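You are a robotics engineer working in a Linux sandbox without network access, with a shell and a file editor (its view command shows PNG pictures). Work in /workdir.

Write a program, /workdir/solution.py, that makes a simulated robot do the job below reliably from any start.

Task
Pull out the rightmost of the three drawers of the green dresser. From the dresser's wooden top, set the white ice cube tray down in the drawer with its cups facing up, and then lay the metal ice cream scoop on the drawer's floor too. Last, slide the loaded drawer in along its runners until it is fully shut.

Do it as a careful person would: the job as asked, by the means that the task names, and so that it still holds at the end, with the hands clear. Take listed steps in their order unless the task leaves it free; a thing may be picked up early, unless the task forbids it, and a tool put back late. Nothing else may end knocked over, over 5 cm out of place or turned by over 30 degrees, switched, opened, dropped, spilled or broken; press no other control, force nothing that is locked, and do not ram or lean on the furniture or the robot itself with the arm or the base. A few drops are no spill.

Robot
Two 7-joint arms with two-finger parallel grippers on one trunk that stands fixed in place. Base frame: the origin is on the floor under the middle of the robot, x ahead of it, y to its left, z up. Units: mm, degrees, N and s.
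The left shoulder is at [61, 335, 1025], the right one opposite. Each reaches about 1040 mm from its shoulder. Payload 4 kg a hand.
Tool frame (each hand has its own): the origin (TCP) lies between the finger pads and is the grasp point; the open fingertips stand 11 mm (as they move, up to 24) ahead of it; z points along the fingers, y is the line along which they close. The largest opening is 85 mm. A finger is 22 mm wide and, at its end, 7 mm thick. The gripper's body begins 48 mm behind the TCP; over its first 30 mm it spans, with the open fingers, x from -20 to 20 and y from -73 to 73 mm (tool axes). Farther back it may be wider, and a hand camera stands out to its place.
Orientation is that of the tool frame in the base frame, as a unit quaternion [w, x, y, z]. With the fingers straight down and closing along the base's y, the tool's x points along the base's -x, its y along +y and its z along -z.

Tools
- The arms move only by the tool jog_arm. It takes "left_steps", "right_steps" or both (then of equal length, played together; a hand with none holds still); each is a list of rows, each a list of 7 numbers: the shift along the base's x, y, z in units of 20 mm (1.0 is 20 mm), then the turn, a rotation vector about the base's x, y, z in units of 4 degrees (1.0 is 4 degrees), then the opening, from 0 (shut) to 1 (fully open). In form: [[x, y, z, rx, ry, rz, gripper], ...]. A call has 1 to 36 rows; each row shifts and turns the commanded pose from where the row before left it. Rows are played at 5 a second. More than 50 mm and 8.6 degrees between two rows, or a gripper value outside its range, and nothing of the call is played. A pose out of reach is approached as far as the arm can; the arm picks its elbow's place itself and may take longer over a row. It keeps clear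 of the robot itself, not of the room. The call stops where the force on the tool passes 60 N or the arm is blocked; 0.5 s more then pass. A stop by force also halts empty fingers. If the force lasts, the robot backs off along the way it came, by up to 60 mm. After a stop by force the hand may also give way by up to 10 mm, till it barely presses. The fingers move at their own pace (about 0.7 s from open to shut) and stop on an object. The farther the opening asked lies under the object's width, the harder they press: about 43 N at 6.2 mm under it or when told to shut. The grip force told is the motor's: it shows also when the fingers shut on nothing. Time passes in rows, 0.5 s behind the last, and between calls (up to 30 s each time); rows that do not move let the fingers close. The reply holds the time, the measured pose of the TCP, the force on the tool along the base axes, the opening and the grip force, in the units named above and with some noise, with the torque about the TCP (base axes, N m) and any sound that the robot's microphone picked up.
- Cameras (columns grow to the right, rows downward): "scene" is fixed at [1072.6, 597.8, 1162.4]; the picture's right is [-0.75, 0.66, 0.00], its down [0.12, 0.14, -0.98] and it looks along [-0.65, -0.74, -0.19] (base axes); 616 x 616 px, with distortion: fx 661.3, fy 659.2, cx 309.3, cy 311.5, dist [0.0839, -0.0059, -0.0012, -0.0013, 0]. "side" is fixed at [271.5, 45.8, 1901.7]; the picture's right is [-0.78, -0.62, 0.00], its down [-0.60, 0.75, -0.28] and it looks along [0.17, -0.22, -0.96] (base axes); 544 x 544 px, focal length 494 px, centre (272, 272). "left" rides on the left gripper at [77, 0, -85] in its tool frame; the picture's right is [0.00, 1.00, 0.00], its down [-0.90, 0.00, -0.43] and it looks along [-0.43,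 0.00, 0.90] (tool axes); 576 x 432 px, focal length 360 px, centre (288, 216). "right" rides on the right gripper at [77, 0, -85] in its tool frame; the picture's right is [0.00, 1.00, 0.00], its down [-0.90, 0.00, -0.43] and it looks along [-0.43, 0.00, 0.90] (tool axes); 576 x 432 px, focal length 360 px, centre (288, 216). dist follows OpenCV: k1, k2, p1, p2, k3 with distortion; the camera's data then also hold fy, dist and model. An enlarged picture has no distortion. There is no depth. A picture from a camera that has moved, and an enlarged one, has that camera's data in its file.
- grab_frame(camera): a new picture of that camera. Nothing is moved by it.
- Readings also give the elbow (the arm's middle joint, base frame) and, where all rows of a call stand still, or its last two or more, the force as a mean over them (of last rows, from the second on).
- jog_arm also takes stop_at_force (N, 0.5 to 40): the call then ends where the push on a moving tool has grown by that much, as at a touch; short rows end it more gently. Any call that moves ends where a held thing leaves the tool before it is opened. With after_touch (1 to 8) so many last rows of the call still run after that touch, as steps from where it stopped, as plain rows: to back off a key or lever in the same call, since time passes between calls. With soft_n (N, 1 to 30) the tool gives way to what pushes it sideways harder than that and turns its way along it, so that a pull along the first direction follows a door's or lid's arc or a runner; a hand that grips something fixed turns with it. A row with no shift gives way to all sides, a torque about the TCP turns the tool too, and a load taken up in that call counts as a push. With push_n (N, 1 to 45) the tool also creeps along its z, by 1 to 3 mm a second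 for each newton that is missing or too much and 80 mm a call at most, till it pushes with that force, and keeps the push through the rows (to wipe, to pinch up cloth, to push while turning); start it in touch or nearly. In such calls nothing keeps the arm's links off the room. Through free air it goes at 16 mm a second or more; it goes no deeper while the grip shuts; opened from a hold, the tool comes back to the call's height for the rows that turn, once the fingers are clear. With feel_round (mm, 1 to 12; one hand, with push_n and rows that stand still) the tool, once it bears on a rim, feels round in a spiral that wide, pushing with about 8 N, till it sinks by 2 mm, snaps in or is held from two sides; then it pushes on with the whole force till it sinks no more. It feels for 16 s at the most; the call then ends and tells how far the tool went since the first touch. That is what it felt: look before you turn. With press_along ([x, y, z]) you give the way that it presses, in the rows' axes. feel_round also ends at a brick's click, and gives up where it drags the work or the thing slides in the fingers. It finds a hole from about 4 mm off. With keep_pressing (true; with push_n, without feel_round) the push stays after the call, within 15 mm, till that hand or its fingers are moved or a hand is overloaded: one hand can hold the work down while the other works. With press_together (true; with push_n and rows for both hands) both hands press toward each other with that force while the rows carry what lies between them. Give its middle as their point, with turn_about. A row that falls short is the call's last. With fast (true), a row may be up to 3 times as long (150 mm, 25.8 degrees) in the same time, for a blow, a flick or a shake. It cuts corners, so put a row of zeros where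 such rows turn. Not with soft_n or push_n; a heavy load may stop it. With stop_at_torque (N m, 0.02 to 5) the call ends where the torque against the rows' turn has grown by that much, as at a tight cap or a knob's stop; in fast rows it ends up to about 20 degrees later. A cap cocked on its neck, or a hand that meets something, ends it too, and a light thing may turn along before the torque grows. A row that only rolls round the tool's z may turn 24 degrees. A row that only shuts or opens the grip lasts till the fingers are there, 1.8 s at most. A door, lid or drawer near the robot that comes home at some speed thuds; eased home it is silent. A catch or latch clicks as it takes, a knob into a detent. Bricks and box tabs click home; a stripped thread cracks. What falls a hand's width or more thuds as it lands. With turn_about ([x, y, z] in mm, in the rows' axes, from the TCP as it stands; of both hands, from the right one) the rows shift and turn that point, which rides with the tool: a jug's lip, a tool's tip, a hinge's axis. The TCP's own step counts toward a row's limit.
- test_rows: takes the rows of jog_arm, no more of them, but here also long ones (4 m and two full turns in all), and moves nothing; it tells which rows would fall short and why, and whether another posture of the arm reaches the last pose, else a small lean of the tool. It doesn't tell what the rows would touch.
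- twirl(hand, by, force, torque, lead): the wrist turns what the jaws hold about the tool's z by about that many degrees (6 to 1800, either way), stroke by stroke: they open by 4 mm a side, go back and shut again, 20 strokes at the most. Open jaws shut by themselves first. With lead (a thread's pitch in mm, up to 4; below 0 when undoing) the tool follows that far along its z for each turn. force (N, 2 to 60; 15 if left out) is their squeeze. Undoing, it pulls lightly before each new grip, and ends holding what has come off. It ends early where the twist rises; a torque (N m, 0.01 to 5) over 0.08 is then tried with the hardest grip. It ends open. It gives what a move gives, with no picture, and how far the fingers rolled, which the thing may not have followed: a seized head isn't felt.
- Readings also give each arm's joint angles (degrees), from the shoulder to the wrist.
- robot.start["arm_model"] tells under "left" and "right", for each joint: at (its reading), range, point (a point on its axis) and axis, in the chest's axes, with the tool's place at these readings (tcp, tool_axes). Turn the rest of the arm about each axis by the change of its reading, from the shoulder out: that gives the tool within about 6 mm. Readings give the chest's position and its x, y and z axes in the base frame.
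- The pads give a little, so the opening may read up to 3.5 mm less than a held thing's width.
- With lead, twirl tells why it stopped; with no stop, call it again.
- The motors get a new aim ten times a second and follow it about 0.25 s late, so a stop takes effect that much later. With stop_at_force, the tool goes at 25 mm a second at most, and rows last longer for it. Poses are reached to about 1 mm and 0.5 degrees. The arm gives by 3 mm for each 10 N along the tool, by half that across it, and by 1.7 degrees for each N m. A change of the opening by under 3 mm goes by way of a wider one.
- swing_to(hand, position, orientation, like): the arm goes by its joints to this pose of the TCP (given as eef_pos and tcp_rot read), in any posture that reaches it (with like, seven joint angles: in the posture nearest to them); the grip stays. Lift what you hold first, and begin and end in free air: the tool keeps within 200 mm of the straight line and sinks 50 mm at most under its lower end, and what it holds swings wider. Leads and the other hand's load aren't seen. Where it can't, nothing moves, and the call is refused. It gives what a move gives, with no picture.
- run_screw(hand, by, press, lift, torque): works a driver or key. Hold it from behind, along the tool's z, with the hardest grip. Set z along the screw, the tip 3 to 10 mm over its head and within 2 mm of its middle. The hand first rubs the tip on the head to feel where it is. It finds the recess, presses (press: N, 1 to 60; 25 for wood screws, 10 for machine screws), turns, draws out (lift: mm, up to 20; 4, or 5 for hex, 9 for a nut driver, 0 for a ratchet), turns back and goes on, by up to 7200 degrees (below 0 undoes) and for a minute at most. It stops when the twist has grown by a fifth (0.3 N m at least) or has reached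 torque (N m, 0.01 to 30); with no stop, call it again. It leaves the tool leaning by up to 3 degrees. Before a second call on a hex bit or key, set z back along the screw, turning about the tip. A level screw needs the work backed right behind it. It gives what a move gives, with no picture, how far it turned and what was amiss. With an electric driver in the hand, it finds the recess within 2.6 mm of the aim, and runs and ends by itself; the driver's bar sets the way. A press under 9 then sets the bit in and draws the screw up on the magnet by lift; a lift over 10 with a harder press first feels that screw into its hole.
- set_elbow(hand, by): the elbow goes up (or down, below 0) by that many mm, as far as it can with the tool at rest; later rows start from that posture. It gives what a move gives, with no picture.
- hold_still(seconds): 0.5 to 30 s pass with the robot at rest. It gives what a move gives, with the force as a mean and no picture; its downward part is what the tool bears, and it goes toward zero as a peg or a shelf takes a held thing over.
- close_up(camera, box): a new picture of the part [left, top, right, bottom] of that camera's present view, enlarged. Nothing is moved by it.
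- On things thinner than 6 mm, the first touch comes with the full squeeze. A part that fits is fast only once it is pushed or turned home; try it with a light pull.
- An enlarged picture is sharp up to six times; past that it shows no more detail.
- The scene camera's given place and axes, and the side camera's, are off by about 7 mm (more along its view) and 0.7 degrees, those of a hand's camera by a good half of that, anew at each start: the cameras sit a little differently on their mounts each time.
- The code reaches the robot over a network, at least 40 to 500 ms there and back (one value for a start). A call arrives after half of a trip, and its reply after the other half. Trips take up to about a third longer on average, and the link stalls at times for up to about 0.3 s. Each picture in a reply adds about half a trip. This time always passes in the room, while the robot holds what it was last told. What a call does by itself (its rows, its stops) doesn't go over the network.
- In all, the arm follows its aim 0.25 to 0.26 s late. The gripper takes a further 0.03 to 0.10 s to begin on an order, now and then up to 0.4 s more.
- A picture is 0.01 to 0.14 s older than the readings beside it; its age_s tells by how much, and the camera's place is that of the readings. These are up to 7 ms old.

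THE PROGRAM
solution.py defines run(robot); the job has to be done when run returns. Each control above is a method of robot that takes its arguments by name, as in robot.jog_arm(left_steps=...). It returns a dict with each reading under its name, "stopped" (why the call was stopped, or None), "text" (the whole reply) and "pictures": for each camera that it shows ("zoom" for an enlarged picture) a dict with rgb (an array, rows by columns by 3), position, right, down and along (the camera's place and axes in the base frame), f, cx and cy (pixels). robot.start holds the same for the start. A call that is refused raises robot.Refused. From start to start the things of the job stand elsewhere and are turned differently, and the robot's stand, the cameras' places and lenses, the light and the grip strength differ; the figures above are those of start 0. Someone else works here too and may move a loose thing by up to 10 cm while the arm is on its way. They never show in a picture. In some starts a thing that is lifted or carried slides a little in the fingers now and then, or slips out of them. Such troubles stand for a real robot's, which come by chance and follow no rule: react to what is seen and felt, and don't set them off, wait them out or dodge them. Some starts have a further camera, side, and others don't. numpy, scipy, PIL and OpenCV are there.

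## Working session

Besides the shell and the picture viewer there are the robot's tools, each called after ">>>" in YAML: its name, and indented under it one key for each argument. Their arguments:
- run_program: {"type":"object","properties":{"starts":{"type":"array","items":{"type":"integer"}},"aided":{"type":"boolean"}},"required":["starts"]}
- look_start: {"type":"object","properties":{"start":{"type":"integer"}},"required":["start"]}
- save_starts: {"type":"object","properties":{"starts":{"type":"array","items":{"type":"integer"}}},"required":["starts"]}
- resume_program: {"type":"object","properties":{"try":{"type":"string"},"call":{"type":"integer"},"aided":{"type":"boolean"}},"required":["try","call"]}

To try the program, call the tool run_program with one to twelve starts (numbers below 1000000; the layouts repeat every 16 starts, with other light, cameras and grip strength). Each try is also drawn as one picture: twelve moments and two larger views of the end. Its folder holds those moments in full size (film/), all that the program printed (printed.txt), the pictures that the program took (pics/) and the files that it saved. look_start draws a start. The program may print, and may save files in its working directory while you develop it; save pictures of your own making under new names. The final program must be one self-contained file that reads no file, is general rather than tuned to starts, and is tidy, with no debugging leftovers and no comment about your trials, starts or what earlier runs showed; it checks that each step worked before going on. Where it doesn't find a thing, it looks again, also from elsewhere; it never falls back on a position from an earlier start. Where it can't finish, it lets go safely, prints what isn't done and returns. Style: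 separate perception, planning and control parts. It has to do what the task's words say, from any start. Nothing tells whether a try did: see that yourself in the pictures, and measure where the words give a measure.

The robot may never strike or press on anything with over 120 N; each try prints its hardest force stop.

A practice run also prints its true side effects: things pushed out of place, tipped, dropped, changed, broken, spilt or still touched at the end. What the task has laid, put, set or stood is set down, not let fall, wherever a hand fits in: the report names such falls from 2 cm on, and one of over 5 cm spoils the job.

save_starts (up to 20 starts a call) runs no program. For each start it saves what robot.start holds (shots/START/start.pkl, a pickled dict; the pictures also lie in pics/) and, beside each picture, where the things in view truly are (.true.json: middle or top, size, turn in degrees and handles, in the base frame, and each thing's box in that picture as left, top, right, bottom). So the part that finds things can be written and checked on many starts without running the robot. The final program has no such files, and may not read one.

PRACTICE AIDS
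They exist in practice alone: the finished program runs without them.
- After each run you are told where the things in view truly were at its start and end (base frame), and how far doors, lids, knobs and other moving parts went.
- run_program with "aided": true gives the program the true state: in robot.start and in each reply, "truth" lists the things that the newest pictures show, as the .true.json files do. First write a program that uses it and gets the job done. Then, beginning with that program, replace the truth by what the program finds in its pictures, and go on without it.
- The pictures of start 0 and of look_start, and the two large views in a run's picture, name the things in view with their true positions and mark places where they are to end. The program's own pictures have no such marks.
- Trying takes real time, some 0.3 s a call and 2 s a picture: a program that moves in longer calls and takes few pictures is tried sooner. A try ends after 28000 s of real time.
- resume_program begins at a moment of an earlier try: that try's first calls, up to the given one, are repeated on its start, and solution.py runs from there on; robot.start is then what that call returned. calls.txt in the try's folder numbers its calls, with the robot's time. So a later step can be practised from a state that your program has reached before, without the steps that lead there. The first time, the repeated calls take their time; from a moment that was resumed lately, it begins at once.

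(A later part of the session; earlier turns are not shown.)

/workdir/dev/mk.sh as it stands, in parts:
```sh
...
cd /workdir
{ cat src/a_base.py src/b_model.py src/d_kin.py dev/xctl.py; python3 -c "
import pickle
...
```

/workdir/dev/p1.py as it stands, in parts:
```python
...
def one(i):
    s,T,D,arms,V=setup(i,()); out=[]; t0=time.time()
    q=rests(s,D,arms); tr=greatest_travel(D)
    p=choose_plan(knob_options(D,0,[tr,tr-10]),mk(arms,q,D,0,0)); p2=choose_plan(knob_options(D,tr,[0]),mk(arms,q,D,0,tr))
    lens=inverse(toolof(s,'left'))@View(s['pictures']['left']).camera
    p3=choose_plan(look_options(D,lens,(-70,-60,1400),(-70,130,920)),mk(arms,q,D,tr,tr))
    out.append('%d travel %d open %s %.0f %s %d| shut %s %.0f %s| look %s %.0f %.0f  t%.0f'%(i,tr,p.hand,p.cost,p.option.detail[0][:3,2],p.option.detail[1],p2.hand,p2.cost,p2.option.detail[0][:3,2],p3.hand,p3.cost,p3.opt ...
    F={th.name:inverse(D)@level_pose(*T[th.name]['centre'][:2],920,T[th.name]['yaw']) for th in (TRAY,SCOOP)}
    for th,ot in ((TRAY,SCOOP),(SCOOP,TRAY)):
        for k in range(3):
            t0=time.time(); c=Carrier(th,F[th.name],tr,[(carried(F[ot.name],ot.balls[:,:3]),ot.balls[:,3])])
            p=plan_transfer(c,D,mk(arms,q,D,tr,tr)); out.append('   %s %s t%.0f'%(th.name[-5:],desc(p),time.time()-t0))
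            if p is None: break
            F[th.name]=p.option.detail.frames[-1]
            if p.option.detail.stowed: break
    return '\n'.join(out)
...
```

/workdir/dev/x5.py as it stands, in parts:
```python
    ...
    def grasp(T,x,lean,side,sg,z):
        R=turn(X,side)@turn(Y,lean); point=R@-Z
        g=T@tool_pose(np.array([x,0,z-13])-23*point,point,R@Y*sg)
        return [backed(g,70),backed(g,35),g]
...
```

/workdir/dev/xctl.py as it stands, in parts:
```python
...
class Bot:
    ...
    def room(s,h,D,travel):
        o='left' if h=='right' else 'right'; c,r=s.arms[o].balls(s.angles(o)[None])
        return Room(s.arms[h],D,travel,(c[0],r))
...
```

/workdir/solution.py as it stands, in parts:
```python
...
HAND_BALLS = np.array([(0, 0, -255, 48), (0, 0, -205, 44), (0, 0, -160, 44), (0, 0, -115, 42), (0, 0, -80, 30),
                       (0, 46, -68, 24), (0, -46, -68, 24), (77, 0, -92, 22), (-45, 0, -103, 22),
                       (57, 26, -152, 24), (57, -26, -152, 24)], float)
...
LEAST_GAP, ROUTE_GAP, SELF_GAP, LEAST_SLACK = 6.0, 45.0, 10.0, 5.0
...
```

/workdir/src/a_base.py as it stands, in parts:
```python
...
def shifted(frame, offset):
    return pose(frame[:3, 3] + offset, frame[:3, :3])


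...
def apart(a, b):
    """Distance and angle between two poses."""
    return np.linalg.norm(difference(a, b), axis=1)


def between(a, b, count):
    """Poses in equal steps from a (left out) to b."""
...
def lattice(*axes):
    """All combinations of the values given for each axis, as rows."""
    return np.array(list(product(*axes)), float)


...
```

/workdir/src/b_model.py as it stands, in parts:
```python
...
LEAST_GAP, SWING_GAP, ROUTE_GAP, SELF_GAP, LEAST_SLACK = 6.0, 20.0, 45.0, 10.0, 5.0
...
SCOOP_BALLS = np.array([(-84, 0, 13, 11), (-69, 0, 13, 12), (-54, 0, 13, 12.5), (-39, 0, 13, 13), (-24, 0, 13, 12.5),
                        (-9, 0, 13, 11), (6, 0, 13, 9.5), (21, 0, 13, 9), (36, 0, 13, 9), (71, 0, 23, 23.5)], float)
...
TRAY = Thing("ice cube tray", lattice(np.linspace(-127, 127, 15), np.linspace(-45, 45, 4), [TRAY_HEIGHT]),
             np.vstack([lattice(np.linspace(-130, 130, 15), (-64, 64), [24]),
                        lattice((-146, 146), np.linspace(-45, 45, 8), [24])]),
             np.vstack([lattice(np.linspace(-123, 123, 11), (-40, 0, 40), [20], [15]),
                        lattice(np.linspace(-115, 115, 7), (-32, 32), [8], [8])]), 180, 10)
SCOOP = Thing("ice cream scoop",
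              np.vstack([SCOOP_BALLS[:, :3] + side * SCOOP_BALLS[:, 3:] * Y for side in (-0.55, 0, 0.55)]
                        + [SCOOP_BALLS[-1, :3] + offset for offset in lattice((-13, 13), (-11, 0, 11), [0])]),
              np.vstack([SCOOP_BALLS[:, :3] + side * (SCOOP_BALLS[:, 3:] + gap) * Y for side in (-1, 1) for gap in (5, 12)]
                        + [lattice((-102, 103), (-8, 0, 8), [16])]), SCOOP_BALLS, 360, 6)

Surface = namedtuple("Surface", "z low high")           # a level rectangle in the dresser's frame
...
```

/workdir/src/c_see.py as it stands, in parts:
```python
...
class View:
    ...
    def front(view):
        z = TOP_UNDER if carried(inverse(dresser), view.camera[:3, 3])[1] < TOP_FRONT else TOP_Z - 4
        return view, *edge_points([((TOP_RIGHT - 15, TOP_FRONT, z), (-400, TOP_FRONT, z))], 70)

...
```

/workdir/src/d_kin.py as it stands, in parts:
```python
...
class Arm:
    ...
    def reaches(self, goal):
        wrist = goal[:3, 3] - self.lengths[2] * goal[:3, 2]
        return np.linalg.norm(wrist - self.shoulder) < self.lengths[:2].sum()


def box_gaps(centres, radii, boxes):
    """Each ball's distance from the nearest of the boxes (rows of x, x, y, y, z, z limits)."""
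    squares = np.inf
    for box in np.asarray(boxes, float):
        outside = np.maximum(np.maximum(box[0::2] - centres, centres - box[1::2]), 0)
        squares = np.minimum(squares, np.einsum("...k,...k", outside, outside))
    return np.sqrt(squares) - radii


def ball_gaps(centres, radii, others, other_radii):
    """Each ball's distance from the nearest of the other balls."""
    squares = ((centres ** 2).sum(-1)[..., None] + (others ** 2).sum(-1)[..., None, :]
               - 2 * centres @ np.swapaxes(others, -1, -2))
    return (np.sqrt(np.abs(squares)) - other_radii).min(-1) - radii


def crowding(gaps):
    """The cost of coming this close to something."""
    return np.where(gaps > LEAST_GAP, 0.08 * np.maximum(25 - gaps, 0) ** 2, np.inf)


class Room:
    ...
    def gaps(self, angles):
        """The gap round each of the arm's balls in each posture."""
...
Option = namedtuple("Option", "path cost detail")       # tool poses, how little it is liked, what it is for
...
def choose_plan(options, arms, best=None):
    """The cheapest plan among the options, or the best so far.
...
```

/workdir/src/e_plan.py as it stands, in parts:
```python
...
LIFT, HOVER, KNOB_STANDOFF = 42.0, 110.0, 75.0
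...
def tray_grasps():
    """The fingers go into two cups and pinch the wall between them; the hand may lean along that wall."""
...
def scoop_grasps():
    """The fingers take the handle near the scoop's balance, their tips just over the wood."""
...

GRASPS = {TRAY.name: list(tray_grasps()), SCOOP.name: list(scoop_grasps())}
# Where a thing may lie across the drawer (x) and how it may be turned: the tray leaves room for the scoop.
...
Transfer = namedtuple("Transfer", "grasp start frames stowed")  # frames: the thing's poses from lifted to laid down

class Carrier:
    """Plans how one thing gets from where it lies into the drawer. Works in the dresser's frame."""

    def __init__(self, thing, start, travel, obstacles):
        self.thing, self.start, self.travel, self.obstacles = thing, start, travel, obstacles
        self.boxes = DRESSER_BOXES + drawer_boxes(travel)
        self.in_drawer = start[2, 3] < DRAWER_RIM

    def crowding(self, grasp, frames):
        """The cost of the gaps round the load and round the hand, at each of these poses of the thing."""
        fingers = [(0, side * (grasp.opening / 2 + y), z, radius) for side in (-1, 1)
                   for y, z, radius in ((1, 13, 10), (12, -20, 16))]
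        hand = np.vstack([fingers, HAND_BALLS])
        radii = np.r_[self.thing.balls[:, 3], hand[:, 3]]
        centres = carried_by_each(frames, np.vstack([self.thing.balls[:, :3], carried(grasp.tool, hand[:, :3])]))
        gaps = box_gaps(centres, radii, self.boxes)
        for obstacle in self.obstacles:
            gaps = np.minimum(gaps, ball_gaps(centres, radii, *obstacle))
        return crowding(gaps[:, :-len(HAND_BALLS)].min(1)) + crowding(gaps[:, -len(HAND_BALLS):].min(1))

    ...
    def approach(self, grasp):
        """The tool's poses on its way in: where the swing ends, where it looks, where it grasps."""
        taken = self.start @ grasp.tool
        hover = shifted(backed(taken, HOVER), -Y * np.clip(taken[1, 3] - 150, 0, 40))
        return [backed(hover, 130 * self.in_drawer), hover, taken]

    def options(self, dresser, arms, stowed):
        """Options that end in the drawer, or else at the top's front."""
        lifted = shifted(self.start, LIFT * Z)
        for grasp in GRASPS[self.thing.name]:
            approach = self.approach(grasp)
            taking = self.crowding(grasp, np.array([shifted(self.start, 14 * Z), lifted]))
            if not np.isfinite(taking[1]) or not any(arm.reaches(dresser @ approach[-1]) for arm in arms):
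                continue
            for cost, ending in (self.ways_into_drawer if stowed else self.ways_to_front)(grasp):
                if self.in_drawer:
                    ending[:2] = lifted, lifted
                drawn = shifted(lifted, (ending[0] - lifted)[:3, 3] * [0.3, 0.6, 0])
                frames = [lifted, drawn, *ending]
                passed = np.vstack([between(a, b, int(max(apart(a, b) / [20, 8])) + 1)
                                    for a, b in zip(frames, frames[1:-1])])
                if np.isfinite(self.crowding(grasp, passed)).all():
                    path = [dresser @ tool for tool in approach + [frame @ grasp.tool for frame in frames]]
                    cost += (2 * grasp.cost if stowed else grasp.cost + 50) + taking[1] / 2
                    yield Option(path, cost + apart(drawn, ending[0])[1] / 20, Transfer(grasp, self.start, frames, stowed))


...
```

```bash
cd /workdir && python3 - <<'EOF'
p='src/d_kin.py'; s=open(p).read()
i=s.index("def box_gaps"); j=s.index("def ball_gaps")
s=s[:i]+'''def box_gaps(centres, radii, boxes):
    """Each ball's distance from the nearest of the boxes (rows of x, x, y, y, z, z limits); far ones are left out."""
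    columns = np.ascontiguousarray(centres.reshape(-1, 3).T, np.float32)
    horizon = np.max(radii) + 2 * ROUTE_GAP
    least, most = columns.min(1, initial=np.inf)[:, None] - horizon, columns.max(1, initial=-np.inf)[:, None] + horizon
    squares = np.full(columns.shape[1], horizon ** 2, np.float32)
    for low, high in np.float32(boxes).reshape(-1, 3, 2, 1).transpose(0, 2, 1, 3):
        if (low < most).all() and (high > least).all():
            squares = np.minimum(squares, ((columns - columns.clip(low, high)) ** 2).sum(0))
    return np.sqrt(squares).reshape(centres.shape[:-1]) - radii


'''+s[j:]
open(p,'w').write(s)
p='src/b_model.py'; s=open(p).read()
s=s.replace('''+ [lattice((-102, 103), (-8, 0, 8), [16])]), SCOOP_BALLS, 360, 6)''','''+ [lattice((-102, 103), (-8, 0, 8), [16])]),
              np.vstack([SCOOP_BALLS[:-1], lattice((62, 80), (-9, 9), [13], [14])]), 360, 6)''')
open(p,'w').write(s)
p='src/e_plan.py'; s=open(p).read()
s=s.replace('''GRASPS = {TRAY.name: list(tray_grasps()), SCOOP.name: list(scoop_grasps())}''','''GRASPS = {thing.name: sorted(grasps, key=lambda grasp: grasp.cost)
          for thing, grasps in ((TRAY, tray_grasps()), (SCOOP, scoop_grasps()))}''')
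i=s.index("    def options(self")
s=s[:i]+'''    def options(self, grasp, stowed, dresser):
        """Options with this grasp that end in the drawer, or else at the top's front."""
        lifted = shifted(self.start, LIFT * Z)
        taking = self.crowding(grasp, np.array([shifted(self.start, 14 * Z), lifted]))[1]
        if not np.isfinite(taking):
            return
        for cost, ending in (self.ways_into_drawer if stowed else self.ways_to_front)(grasp):
            if self.in_drawer:
                ending[:2] = lifted, lifted
            drawn = shifted(lifted, (ending[0] - lifted)[:3, 3] * [0.3, 0.6, 0])
            frames = [lifted, drawn, *ending]
            passed = np.vstack([between(a, b, int(max(apart(a, b) / [20, 8])) + 1) for a, b in zip(frames, frames[1:-1])])
            if np.isfinite(self.crowding(grasp, passed)).all():
                path = [dresser @ tool for tool in self.approach(grasp) + [frame @ grasp.tool for frame in frames]]
                cost += handling_cost(grasp, stowed) + taking / 2 + apart(drawn, ending[0])[1] / 20
                yield Option(path, cost, Transfer(grasp, self.start, frames, stowed))

    def plan(self, dresser, arms):
        """Straight into the drawer if a good grasp allows it, or else to the top's front first."""
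        grasps = [grasp for grasp in GRASPS[self.thing.name]
                  if any(room.arm.reaches(dresser @ self.start @ grasp.tool) for _, room, _ in arms.values())]
        kinds = sorted(product(grasps, [True] if self.in_drawer else [True, False]), key=lambda kind: handling_cost(*kind))
        best = None
        for first in range(0, len(kinds), 12):
            if best is None or handling_cost(*kinds[first]) + 20 < best.cost:
                options = [option for kind in kinds[first:first + 12] for option in self.options(*kind, dresser)]
                best = choose_plan(options, arms, best)
        return best
'''
s=s.replace('''class Carrier:''','''def handling_cost(grasp, stowed):
    """A poor grasp may do for a short way low over the top, but counts double on the way into the drawer."""
    return 2 * grasp.cost if stowed else grasp.cost + 55


class Carrier:''')
s=s.replace("self.crowding(grasp, np.array([shifted(self.start, 14 * Z), lifted]))[1]","self.crowding(grasp, lifted[None])[0]")
open(p,'w').write(s)
EOF
cd dev; sed -i 's/p=plan_transfer(c,D,/p=c.plan(D,/' p1.py; export OMP_NUM_THREADS=1 OPENBLAS_NUM_THREADS=1 && timeout 570 python3 p1.py $(seq 0 15) 2>&1 | tail -80
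```

```text
0 travel 270 open left 9 [ 0.7  0.7 -0.2] 270| shut left 9 [ 0.7  0.7 -0.2]| look left 7 0  t2
    tray right cost 29(opt 20) DRAWER g4 tcp[35.  0.] point[-0.  0.] clos1 entry[  25. -104.  180.] goal[  55. -104.  180.] route2 t2
   scoop right cost 51(opt 40) DRAWER g10 tcp[-25.   3.] point[  0. -10.] clos1 entry[-132. -104. -110.] goal[-132. -110.  -90.] route2 t4
1 travel 270 open left 10 [ 0.7  0.7 -0.2] 270| shut left 10 [ 0.7  0.7 -0.2]| look left 7 0  t2
    tray right cost 64(opt 55) DRAWER g23 tcp[-18. -26.] point[ 0. 20.] clos0 entry[ 25. -74.   0.] goal[ 55. -62.   0.] route2 t2
   scoop right cost 55(opt 41) DRAWER g12 tcp[-21.   3.] point[-12. -10.] clos1 entry[-102. -110.  -50.] goal[-132.  -98.  -90.] route2 t4
2 travel 226 open left 10 [ 0.7  0.7 -0. ] 226| shut left 10 [ 0.7  0.7 -0. ]| look left 9 0  t3
    tray right cost 84(opt 77) stage g17 tcp[-18.  24.] point[ -0. -10.] clos0 entry[ 20. 140. 180.] goal[ 20. 140. 180.] route2 t8
    tray right cost 19(opt 11) DRAWER g0 tcp[0. 0.] point[-0.  0.] clos1 entry[ 25. -84. 180.] goal[ 55. -72. 180.] route2 t3
   scoop right cost 64(opt 52) DRAWER g2 tcp[-22.   0.] point[-12.   0.] clos1 entry[ -94.  -72. -150.] goal[-124.  -66.  -90.] route2 t4
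3 travel 270 open left 9 [ 0.7  0.7 -0.2] 270| shut left 9 [ 0.7  0.7 -0.2]| look left 6 0  t3
    tray right cost 32(opt 23) DRAWER g6 tcp[2. 0.] point[-8.  0.] clos1 entry[  25. -104.    0.] goal[  55. -104.    0.] route2 t2
   scoop left cost 83(opt 76) DRAWER g20 tcp[-34.   3.] point[25. -9.] clos1 entry[-108.  -62.  150.] goal[-108.   -8.   90.] route1 t2
4 travel 226 open left 10 [ 0.7  0.7 -0. ] 226| shut left 10 [ 0.7  0.7 -0. ]| look left 9 0  t3
    tray NONE t0
   scoop right cost 57(opt 30) DRAWER g12 tcp[-21.   3.] point[-12. -10.] clos1 entry[ -84.  -66. -160.] goal[-84. -60. 180.] route3 t2
5 travel 270 open left 10 [ 0.7  0.7 -0.2] 270| shut left 10 [ 0.7  0.7 -0.2]| look left 7 0  t3
    tray right cost 25(opt 19) DRAWER g4 tcp[35.  0.] point[-0.  0.] clos1 entry[  25. -104.    0.] goal[  55. -104.    0.] route2 t3
   scoop right cost 69(opt 60) DRAWER g10 tcp[-32.   0.] point[25.  0.] clos1 entry[-94. -68. 150.] goal[-124.  -44.   90.] route2 t2
6 travel 270 open left 9 [ 0.7  0.7 -0.2] 270| shut left 9 [ 0.7  0.7 -0.2]| look left 6 0  t3
    tray right cost 25(opt 8) DRAWER g0 tcp[0. 0.] point[-0.  0.] clos1 entry[  25. -104.    0.] goal[  55. -104.    0.] route2 t3
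   scoop NONE t0
7 travel 270 open left 10 [ 0.7  0.7 -0. ] 270| shut left 10 [ 0.7  0.7 -0. ]| look left 7 0  t3
    tray right cost 32(opt 21) DRAWER g4 tcp[35.  0.] point[-0.  0.] clos1 entry[  25. -104.  180.] goal[  55. -104.  180.] route2 t3
   scoop right cost 106(opt 97) stage g40 tcp[-25.   7.] point[  0. -20.] clos1 entry[ 20.  80. 180.] goal[ 20.  80. 180.] route3 t3
   scoop right cost 36(opt 27) DRAWER g0 tcp[-25.   0.] point[0. 0.] clos1 entry[-124. -104.  110.] goal[-124.  -98.   90.] route2 t4
8 travel 270 open left 9 [ 0.7  0.7 -0.2] 270| shut left 9 [ 0.7  0.7 -0.2]| look left 6 0  t3
    tray NONE t0
   scoop left cost 45(opt 25) DRAWER g10 tcp[-18.   0.] point[-25.   0.] clos1 entry[-108.  -92. -130.] goal[-108.  -92.  -90.] route1 t5
9 travel 270 open left 10 [ 0.7  0.7 -0.2] 270| shut left 9 [ 0.7  0.7 -0.2]| look left 7 0  t2
    tray right cost 62(opt 56) DRAWER g23 tcp[-18. -26.] point[ 0. 20.] clos0 entry[ 25. -74.   0.] goal[ 55. -62.   0.] route2 t1
   scoop right cost 90(opt 83) stage g27 tcp[-14.   0.] point[-40.   0.] clos1 entry[20. 80.  0.] goal[20. 80.  0.] route1 t2
   scoop right cost 33(opt 23) DRAWER g0 tcp[-25.   0.] point[0. 0.] clos1 entry[-116. -104.  110.] goal[-116. -104.   90.] route1 t4
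10 travel 226 open left 10 [ 0.7  0.7 -0. ] 226| shut left 10 [ 0.7  0.7 -0. ]| look left 8 0  t2
    tray right cost 61(opt 54) DRAWER g20 tcp[39.  0.] point[-15.   0.] clos1 entry[-25. -84.   0.] goal[-55. -72.   0.] route2 t1
   scoop right cost 83(opt 70) stage g12 tcp[-21.   3.] point[-12. -10.] clos1 entry[ 20.  80. 180.] goal[ 20.  80. 180.] route3 t3
   scoop right cost 61(opt 51) DRAWER g0 tcp[-25.   0.] point[0. 0.] clos1 entry[ 94. -72. 150.] goal[124. -66.  90.] route2 t3
11 travel 270 open left 9 [ 0.7  0.7 -0.2] 270| shut left 9 [ 0.7  0.7 -0.2]| look left 6 0  t2
    tray right cost 77(opt 65) DRAWER g20 tcp[-39.   0.] point[15. -0.] clos1 entry[  25. -104.  180.] goal[  55. -104.  180.] route2 t3
   scoop left cost 101(opt 91) stage g27 tcp[-36.   0.] point[40.  0.] clos1 entry[ 20.  80. 135.] goal[ 20.  80. 135.] route1 t2
   scoop right cost 41(opt 25) DRAWER g0 tcp[-25.   0.] point[0. 0.] clos1 entry[-124. -104.  110.] goal[-124.  -98.   90.] route2 t5
12 travel 270 open left 10 [ 0.7  0.7 -0. ] 270| shut left 10 [ 0.7  0.7 -0. ]| look left 7 0  t2
    tray right cost 90(opt 74) DRAWER g27 tcp[18. 28.] point[ -0. -30.] clos0 entry[ 25. -62. 180.] goal[ 55. -32. 180.] route2 t1
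   scoop right cost 45(opt 29) DRAWER g10 tcp[-25.   3.] point[  0. -10.] clos1 entry[ -84. -134.  -20.] goal[ -84. -134.    0.] route3 t5
13 travel 270 open left 9 [ 0.7  0.7 -0.2] 270| shut left 9 [ 0.7  0.7 -0.2]| look left 6 0  t2
    tray right cost 49(opt 32) DRAWER g10 tcp[37.  0.] point[-8.  0.] clos1 entry[  25. -104.  180.] goal[  55. -104.  180.] route2 t1
   scoop left cost 97(opt 84) DRAWER g27 tcp[-14.   0.] point[-40.   0.] clos1 entry[-86. -80. -30.] goal[-116.  -14.  -90.] route2 t2
14 travel 270 open left 9 [ 0.7  0.7 -0.2] 270| shut left 9 [ 0.7  0.7 -0.2]| look left 6 0  t2
    tray right cost 52(opt 43) DRAWER g17 tcp[-18. -24.] point[ 0. 10.] clos0 entry[ 25. -74.   0.] goal[ 55. -74.   0.] route2 t4
   scoop right cost 89(opt 79) stage g20 tcp[-16.   3.] point[-25.  -9.] clos1 entry[20. 80.  0.] goal[20. 80.  0.] route2 t4
   scoop right cost 45(opt 29) DRAWER g0 tcp[-25.   0.] point[0. 0.] clos1 entry[ -94. -128.  -30.] goal[-124.  -80.  -90.] route2 t5
15 travel 270 open left 9 [ 0.7  0.7 -0.2] 270| shut left 9 [ 0.7  0.7 -0.2]| look left 6 0  t2
    tray right cost 68(opt 58) DRAWER g23 tcp[18. 26.] point[ -0. -20.] clos0 entry[ 25. -74. 180.] goal[ 55. -62. 180.] route3 t2
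   scoop right cost 40(opt 30) DRAWER g2 tcp[-22.   0.] point[-12.   0.] clos1 entry[ -94. -110.  -50.] goal[-124.  -98.  -90.] route2 t3
```

```bash
cd /workdir && python3 - <<'EOF'
p='src/e_plan.py'; s=open(p).read()
s=s.replace('''    def crowding(self, grasp, frames):
        """The cost of the gaps round the load and round the hand, at each of these poses of the thing."""''','''    def crowding(self, grasp, frames, leaving=False):
        """The cost of the gaps round the load and round the hand, at each of these poses of the thing.

        On leaving its place, the thing may stay as close to others as it lay.
        """''')
s=s.replace('''        return crowding(gaps[:, :-len(HAND_BALLS)].min(1))''','''        if leaving:
            own = gaps[:, :len(self.thing.balls)]
            own += max(0, 2 * LEAST_GAP - own[0].min())
        return crowding(gaps[:, :-len(HAND_BALLS)].min(1))''')
s=s.replace("self.crowding(grasp, lifted[None])[0]","self.crowding(grasp, lifted[None], True)[0]")
s=s.replace('''            passed = np.vstack([between(a, b, int(max(apart(a, b) / [20, 8])) + 1) for a, b in zip(frames, frames[1:-1])])
            if np.isfinite(self.crowding(grasp, passed)).all():
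''','''            legs = [np.array([a, *between(a, b, int(max(apart(a, b) / [20, 8])) + 1)]) for a, b in zip(frames, frames[1:-1])]
            if all(np.isfinite(self.crowding(grasp, leg, leg is legs[0])).all() for leg in legs):
''')
s=s.replace("return 2 * grasp.cost if stowed else grasp.cost + 55","return 3 * grasp.cost if stowed else grasp.cost + 45").replace("but counts double on the way","but counts far more on the way")
open(p,'w').write(s)
EOF
cd dev; export OMP_NUM_THREADS=1 OPENBLAS_NUM_THREADS=1 && timeout 570 python3 p1.py 4 6 8 12 2>&1 | tail -80
```

```text
4 travel 226 open left 10 [ 0.7  0.7 -0. ] 226| shut left 10 [ 0.7  0.7 -0. ]| look left 9 0  t2
    tray right cost 78(opt 68) stage g17 tcp[-18. -24.] point[ 0. 10.] clos0 entry[20. 80.  0.] goal[20. 80.  0.] route2 t5
    tray right cost 21(opt 11) DRAWER g0 tcp[0. 0.] point[-0.  0.] clos1 entry[ 25. -84.   0.] goal[ 55. -72.   0.] route3 t2
   scoop right cost 86(opt 59) stage g12 tcp[-21.   3.] point[-12. -10.] clos1 entry[ 20.  80. 180.] goal[ 20.  80. 180.] route3 t3
   scoop right cost 48(opt 41) DRAWER g0 tcp[-25.   0.] point[0. 0.] clos1 entry[-94. -72. 150.] goal[-124.  -66.   90.] route3 t2
6 travel 270 open left 9 [ 0.7  0.7 -0.2] 270| shut left 9 [ 0.7  0.7 -0.2]| look left 6 0  t2
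    tray right cost 25(opt 8) DRAWER g0 tcp[0. 0.] point[-0.  0.] clos1 entry[  25. -104.    0.] goal[  55. -104.    0.] route2 t3
   scoop right cost 90(opt 81) stage g27 tcp[-36.   0.] point[40.  0.] clos1 entry[ 20.  80. 180.] goal[ 20.  80. 180.] route2 t3
   scoop right cost 37(opt 27) DRAWER g0 tcp[-25.   0.] point[0. 0.] clos1 entry[-124. -104.  110.] goal[-124.  -98.   90.] route2 t4
8 travel 270 open left 9 [ 0.7  0.7 -0.2] 270| shut left 9 [ 0.7  0.7 -0.2]| look left 6 0  t2
    tray right cost 95(opt 84) stage g31 tcp[ 53. -26.] point[ 0. 20.] clos0 entry[20. 80.  0.] goal[20. 80.  0.] route2 t3
    tray right cost 19(opt 8) DRAWER g0 tcp[0. 0.] point[-0.  0.] clos1 entry[  25. -104.    0.] goal[  55. -104.    0.] route2 t4
   scoop left cost 81(opt 59) DRAWER g10 tcp[-18.   0.] point[-25.   0.] clos1 entry[ -86.  -62. -150.] goal[-116.  -32.  -90.] route1 t2
12 travel 270 open left 10 [ 0.7  0.7 -0. ] 270| shut left 10 [ 0.7  0.7 -0. ]| look left 7 0  t2
    tray right cost 84(opt 77) stage g27 tcp[-18.  28.] point[ -0. -30.] clos0 entry[ 20.  80. 180.] goal[ 20.  80. 180.] route2 t2
    tray right cost 17(opt 8) DRAWER g0 tcp[0. 0.] point[-0.  0.] clos1 entry[  25. -104.  180.] goal[  55. -104.  180.] route2 t3
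   scoop right cost 60(opt 49) DRAWER g10 tcp[-25.   3.] point[  0. -10.] clos1 entry[-132. -104. -110.] goal[-132. -110.  -90.] route2 t3
```

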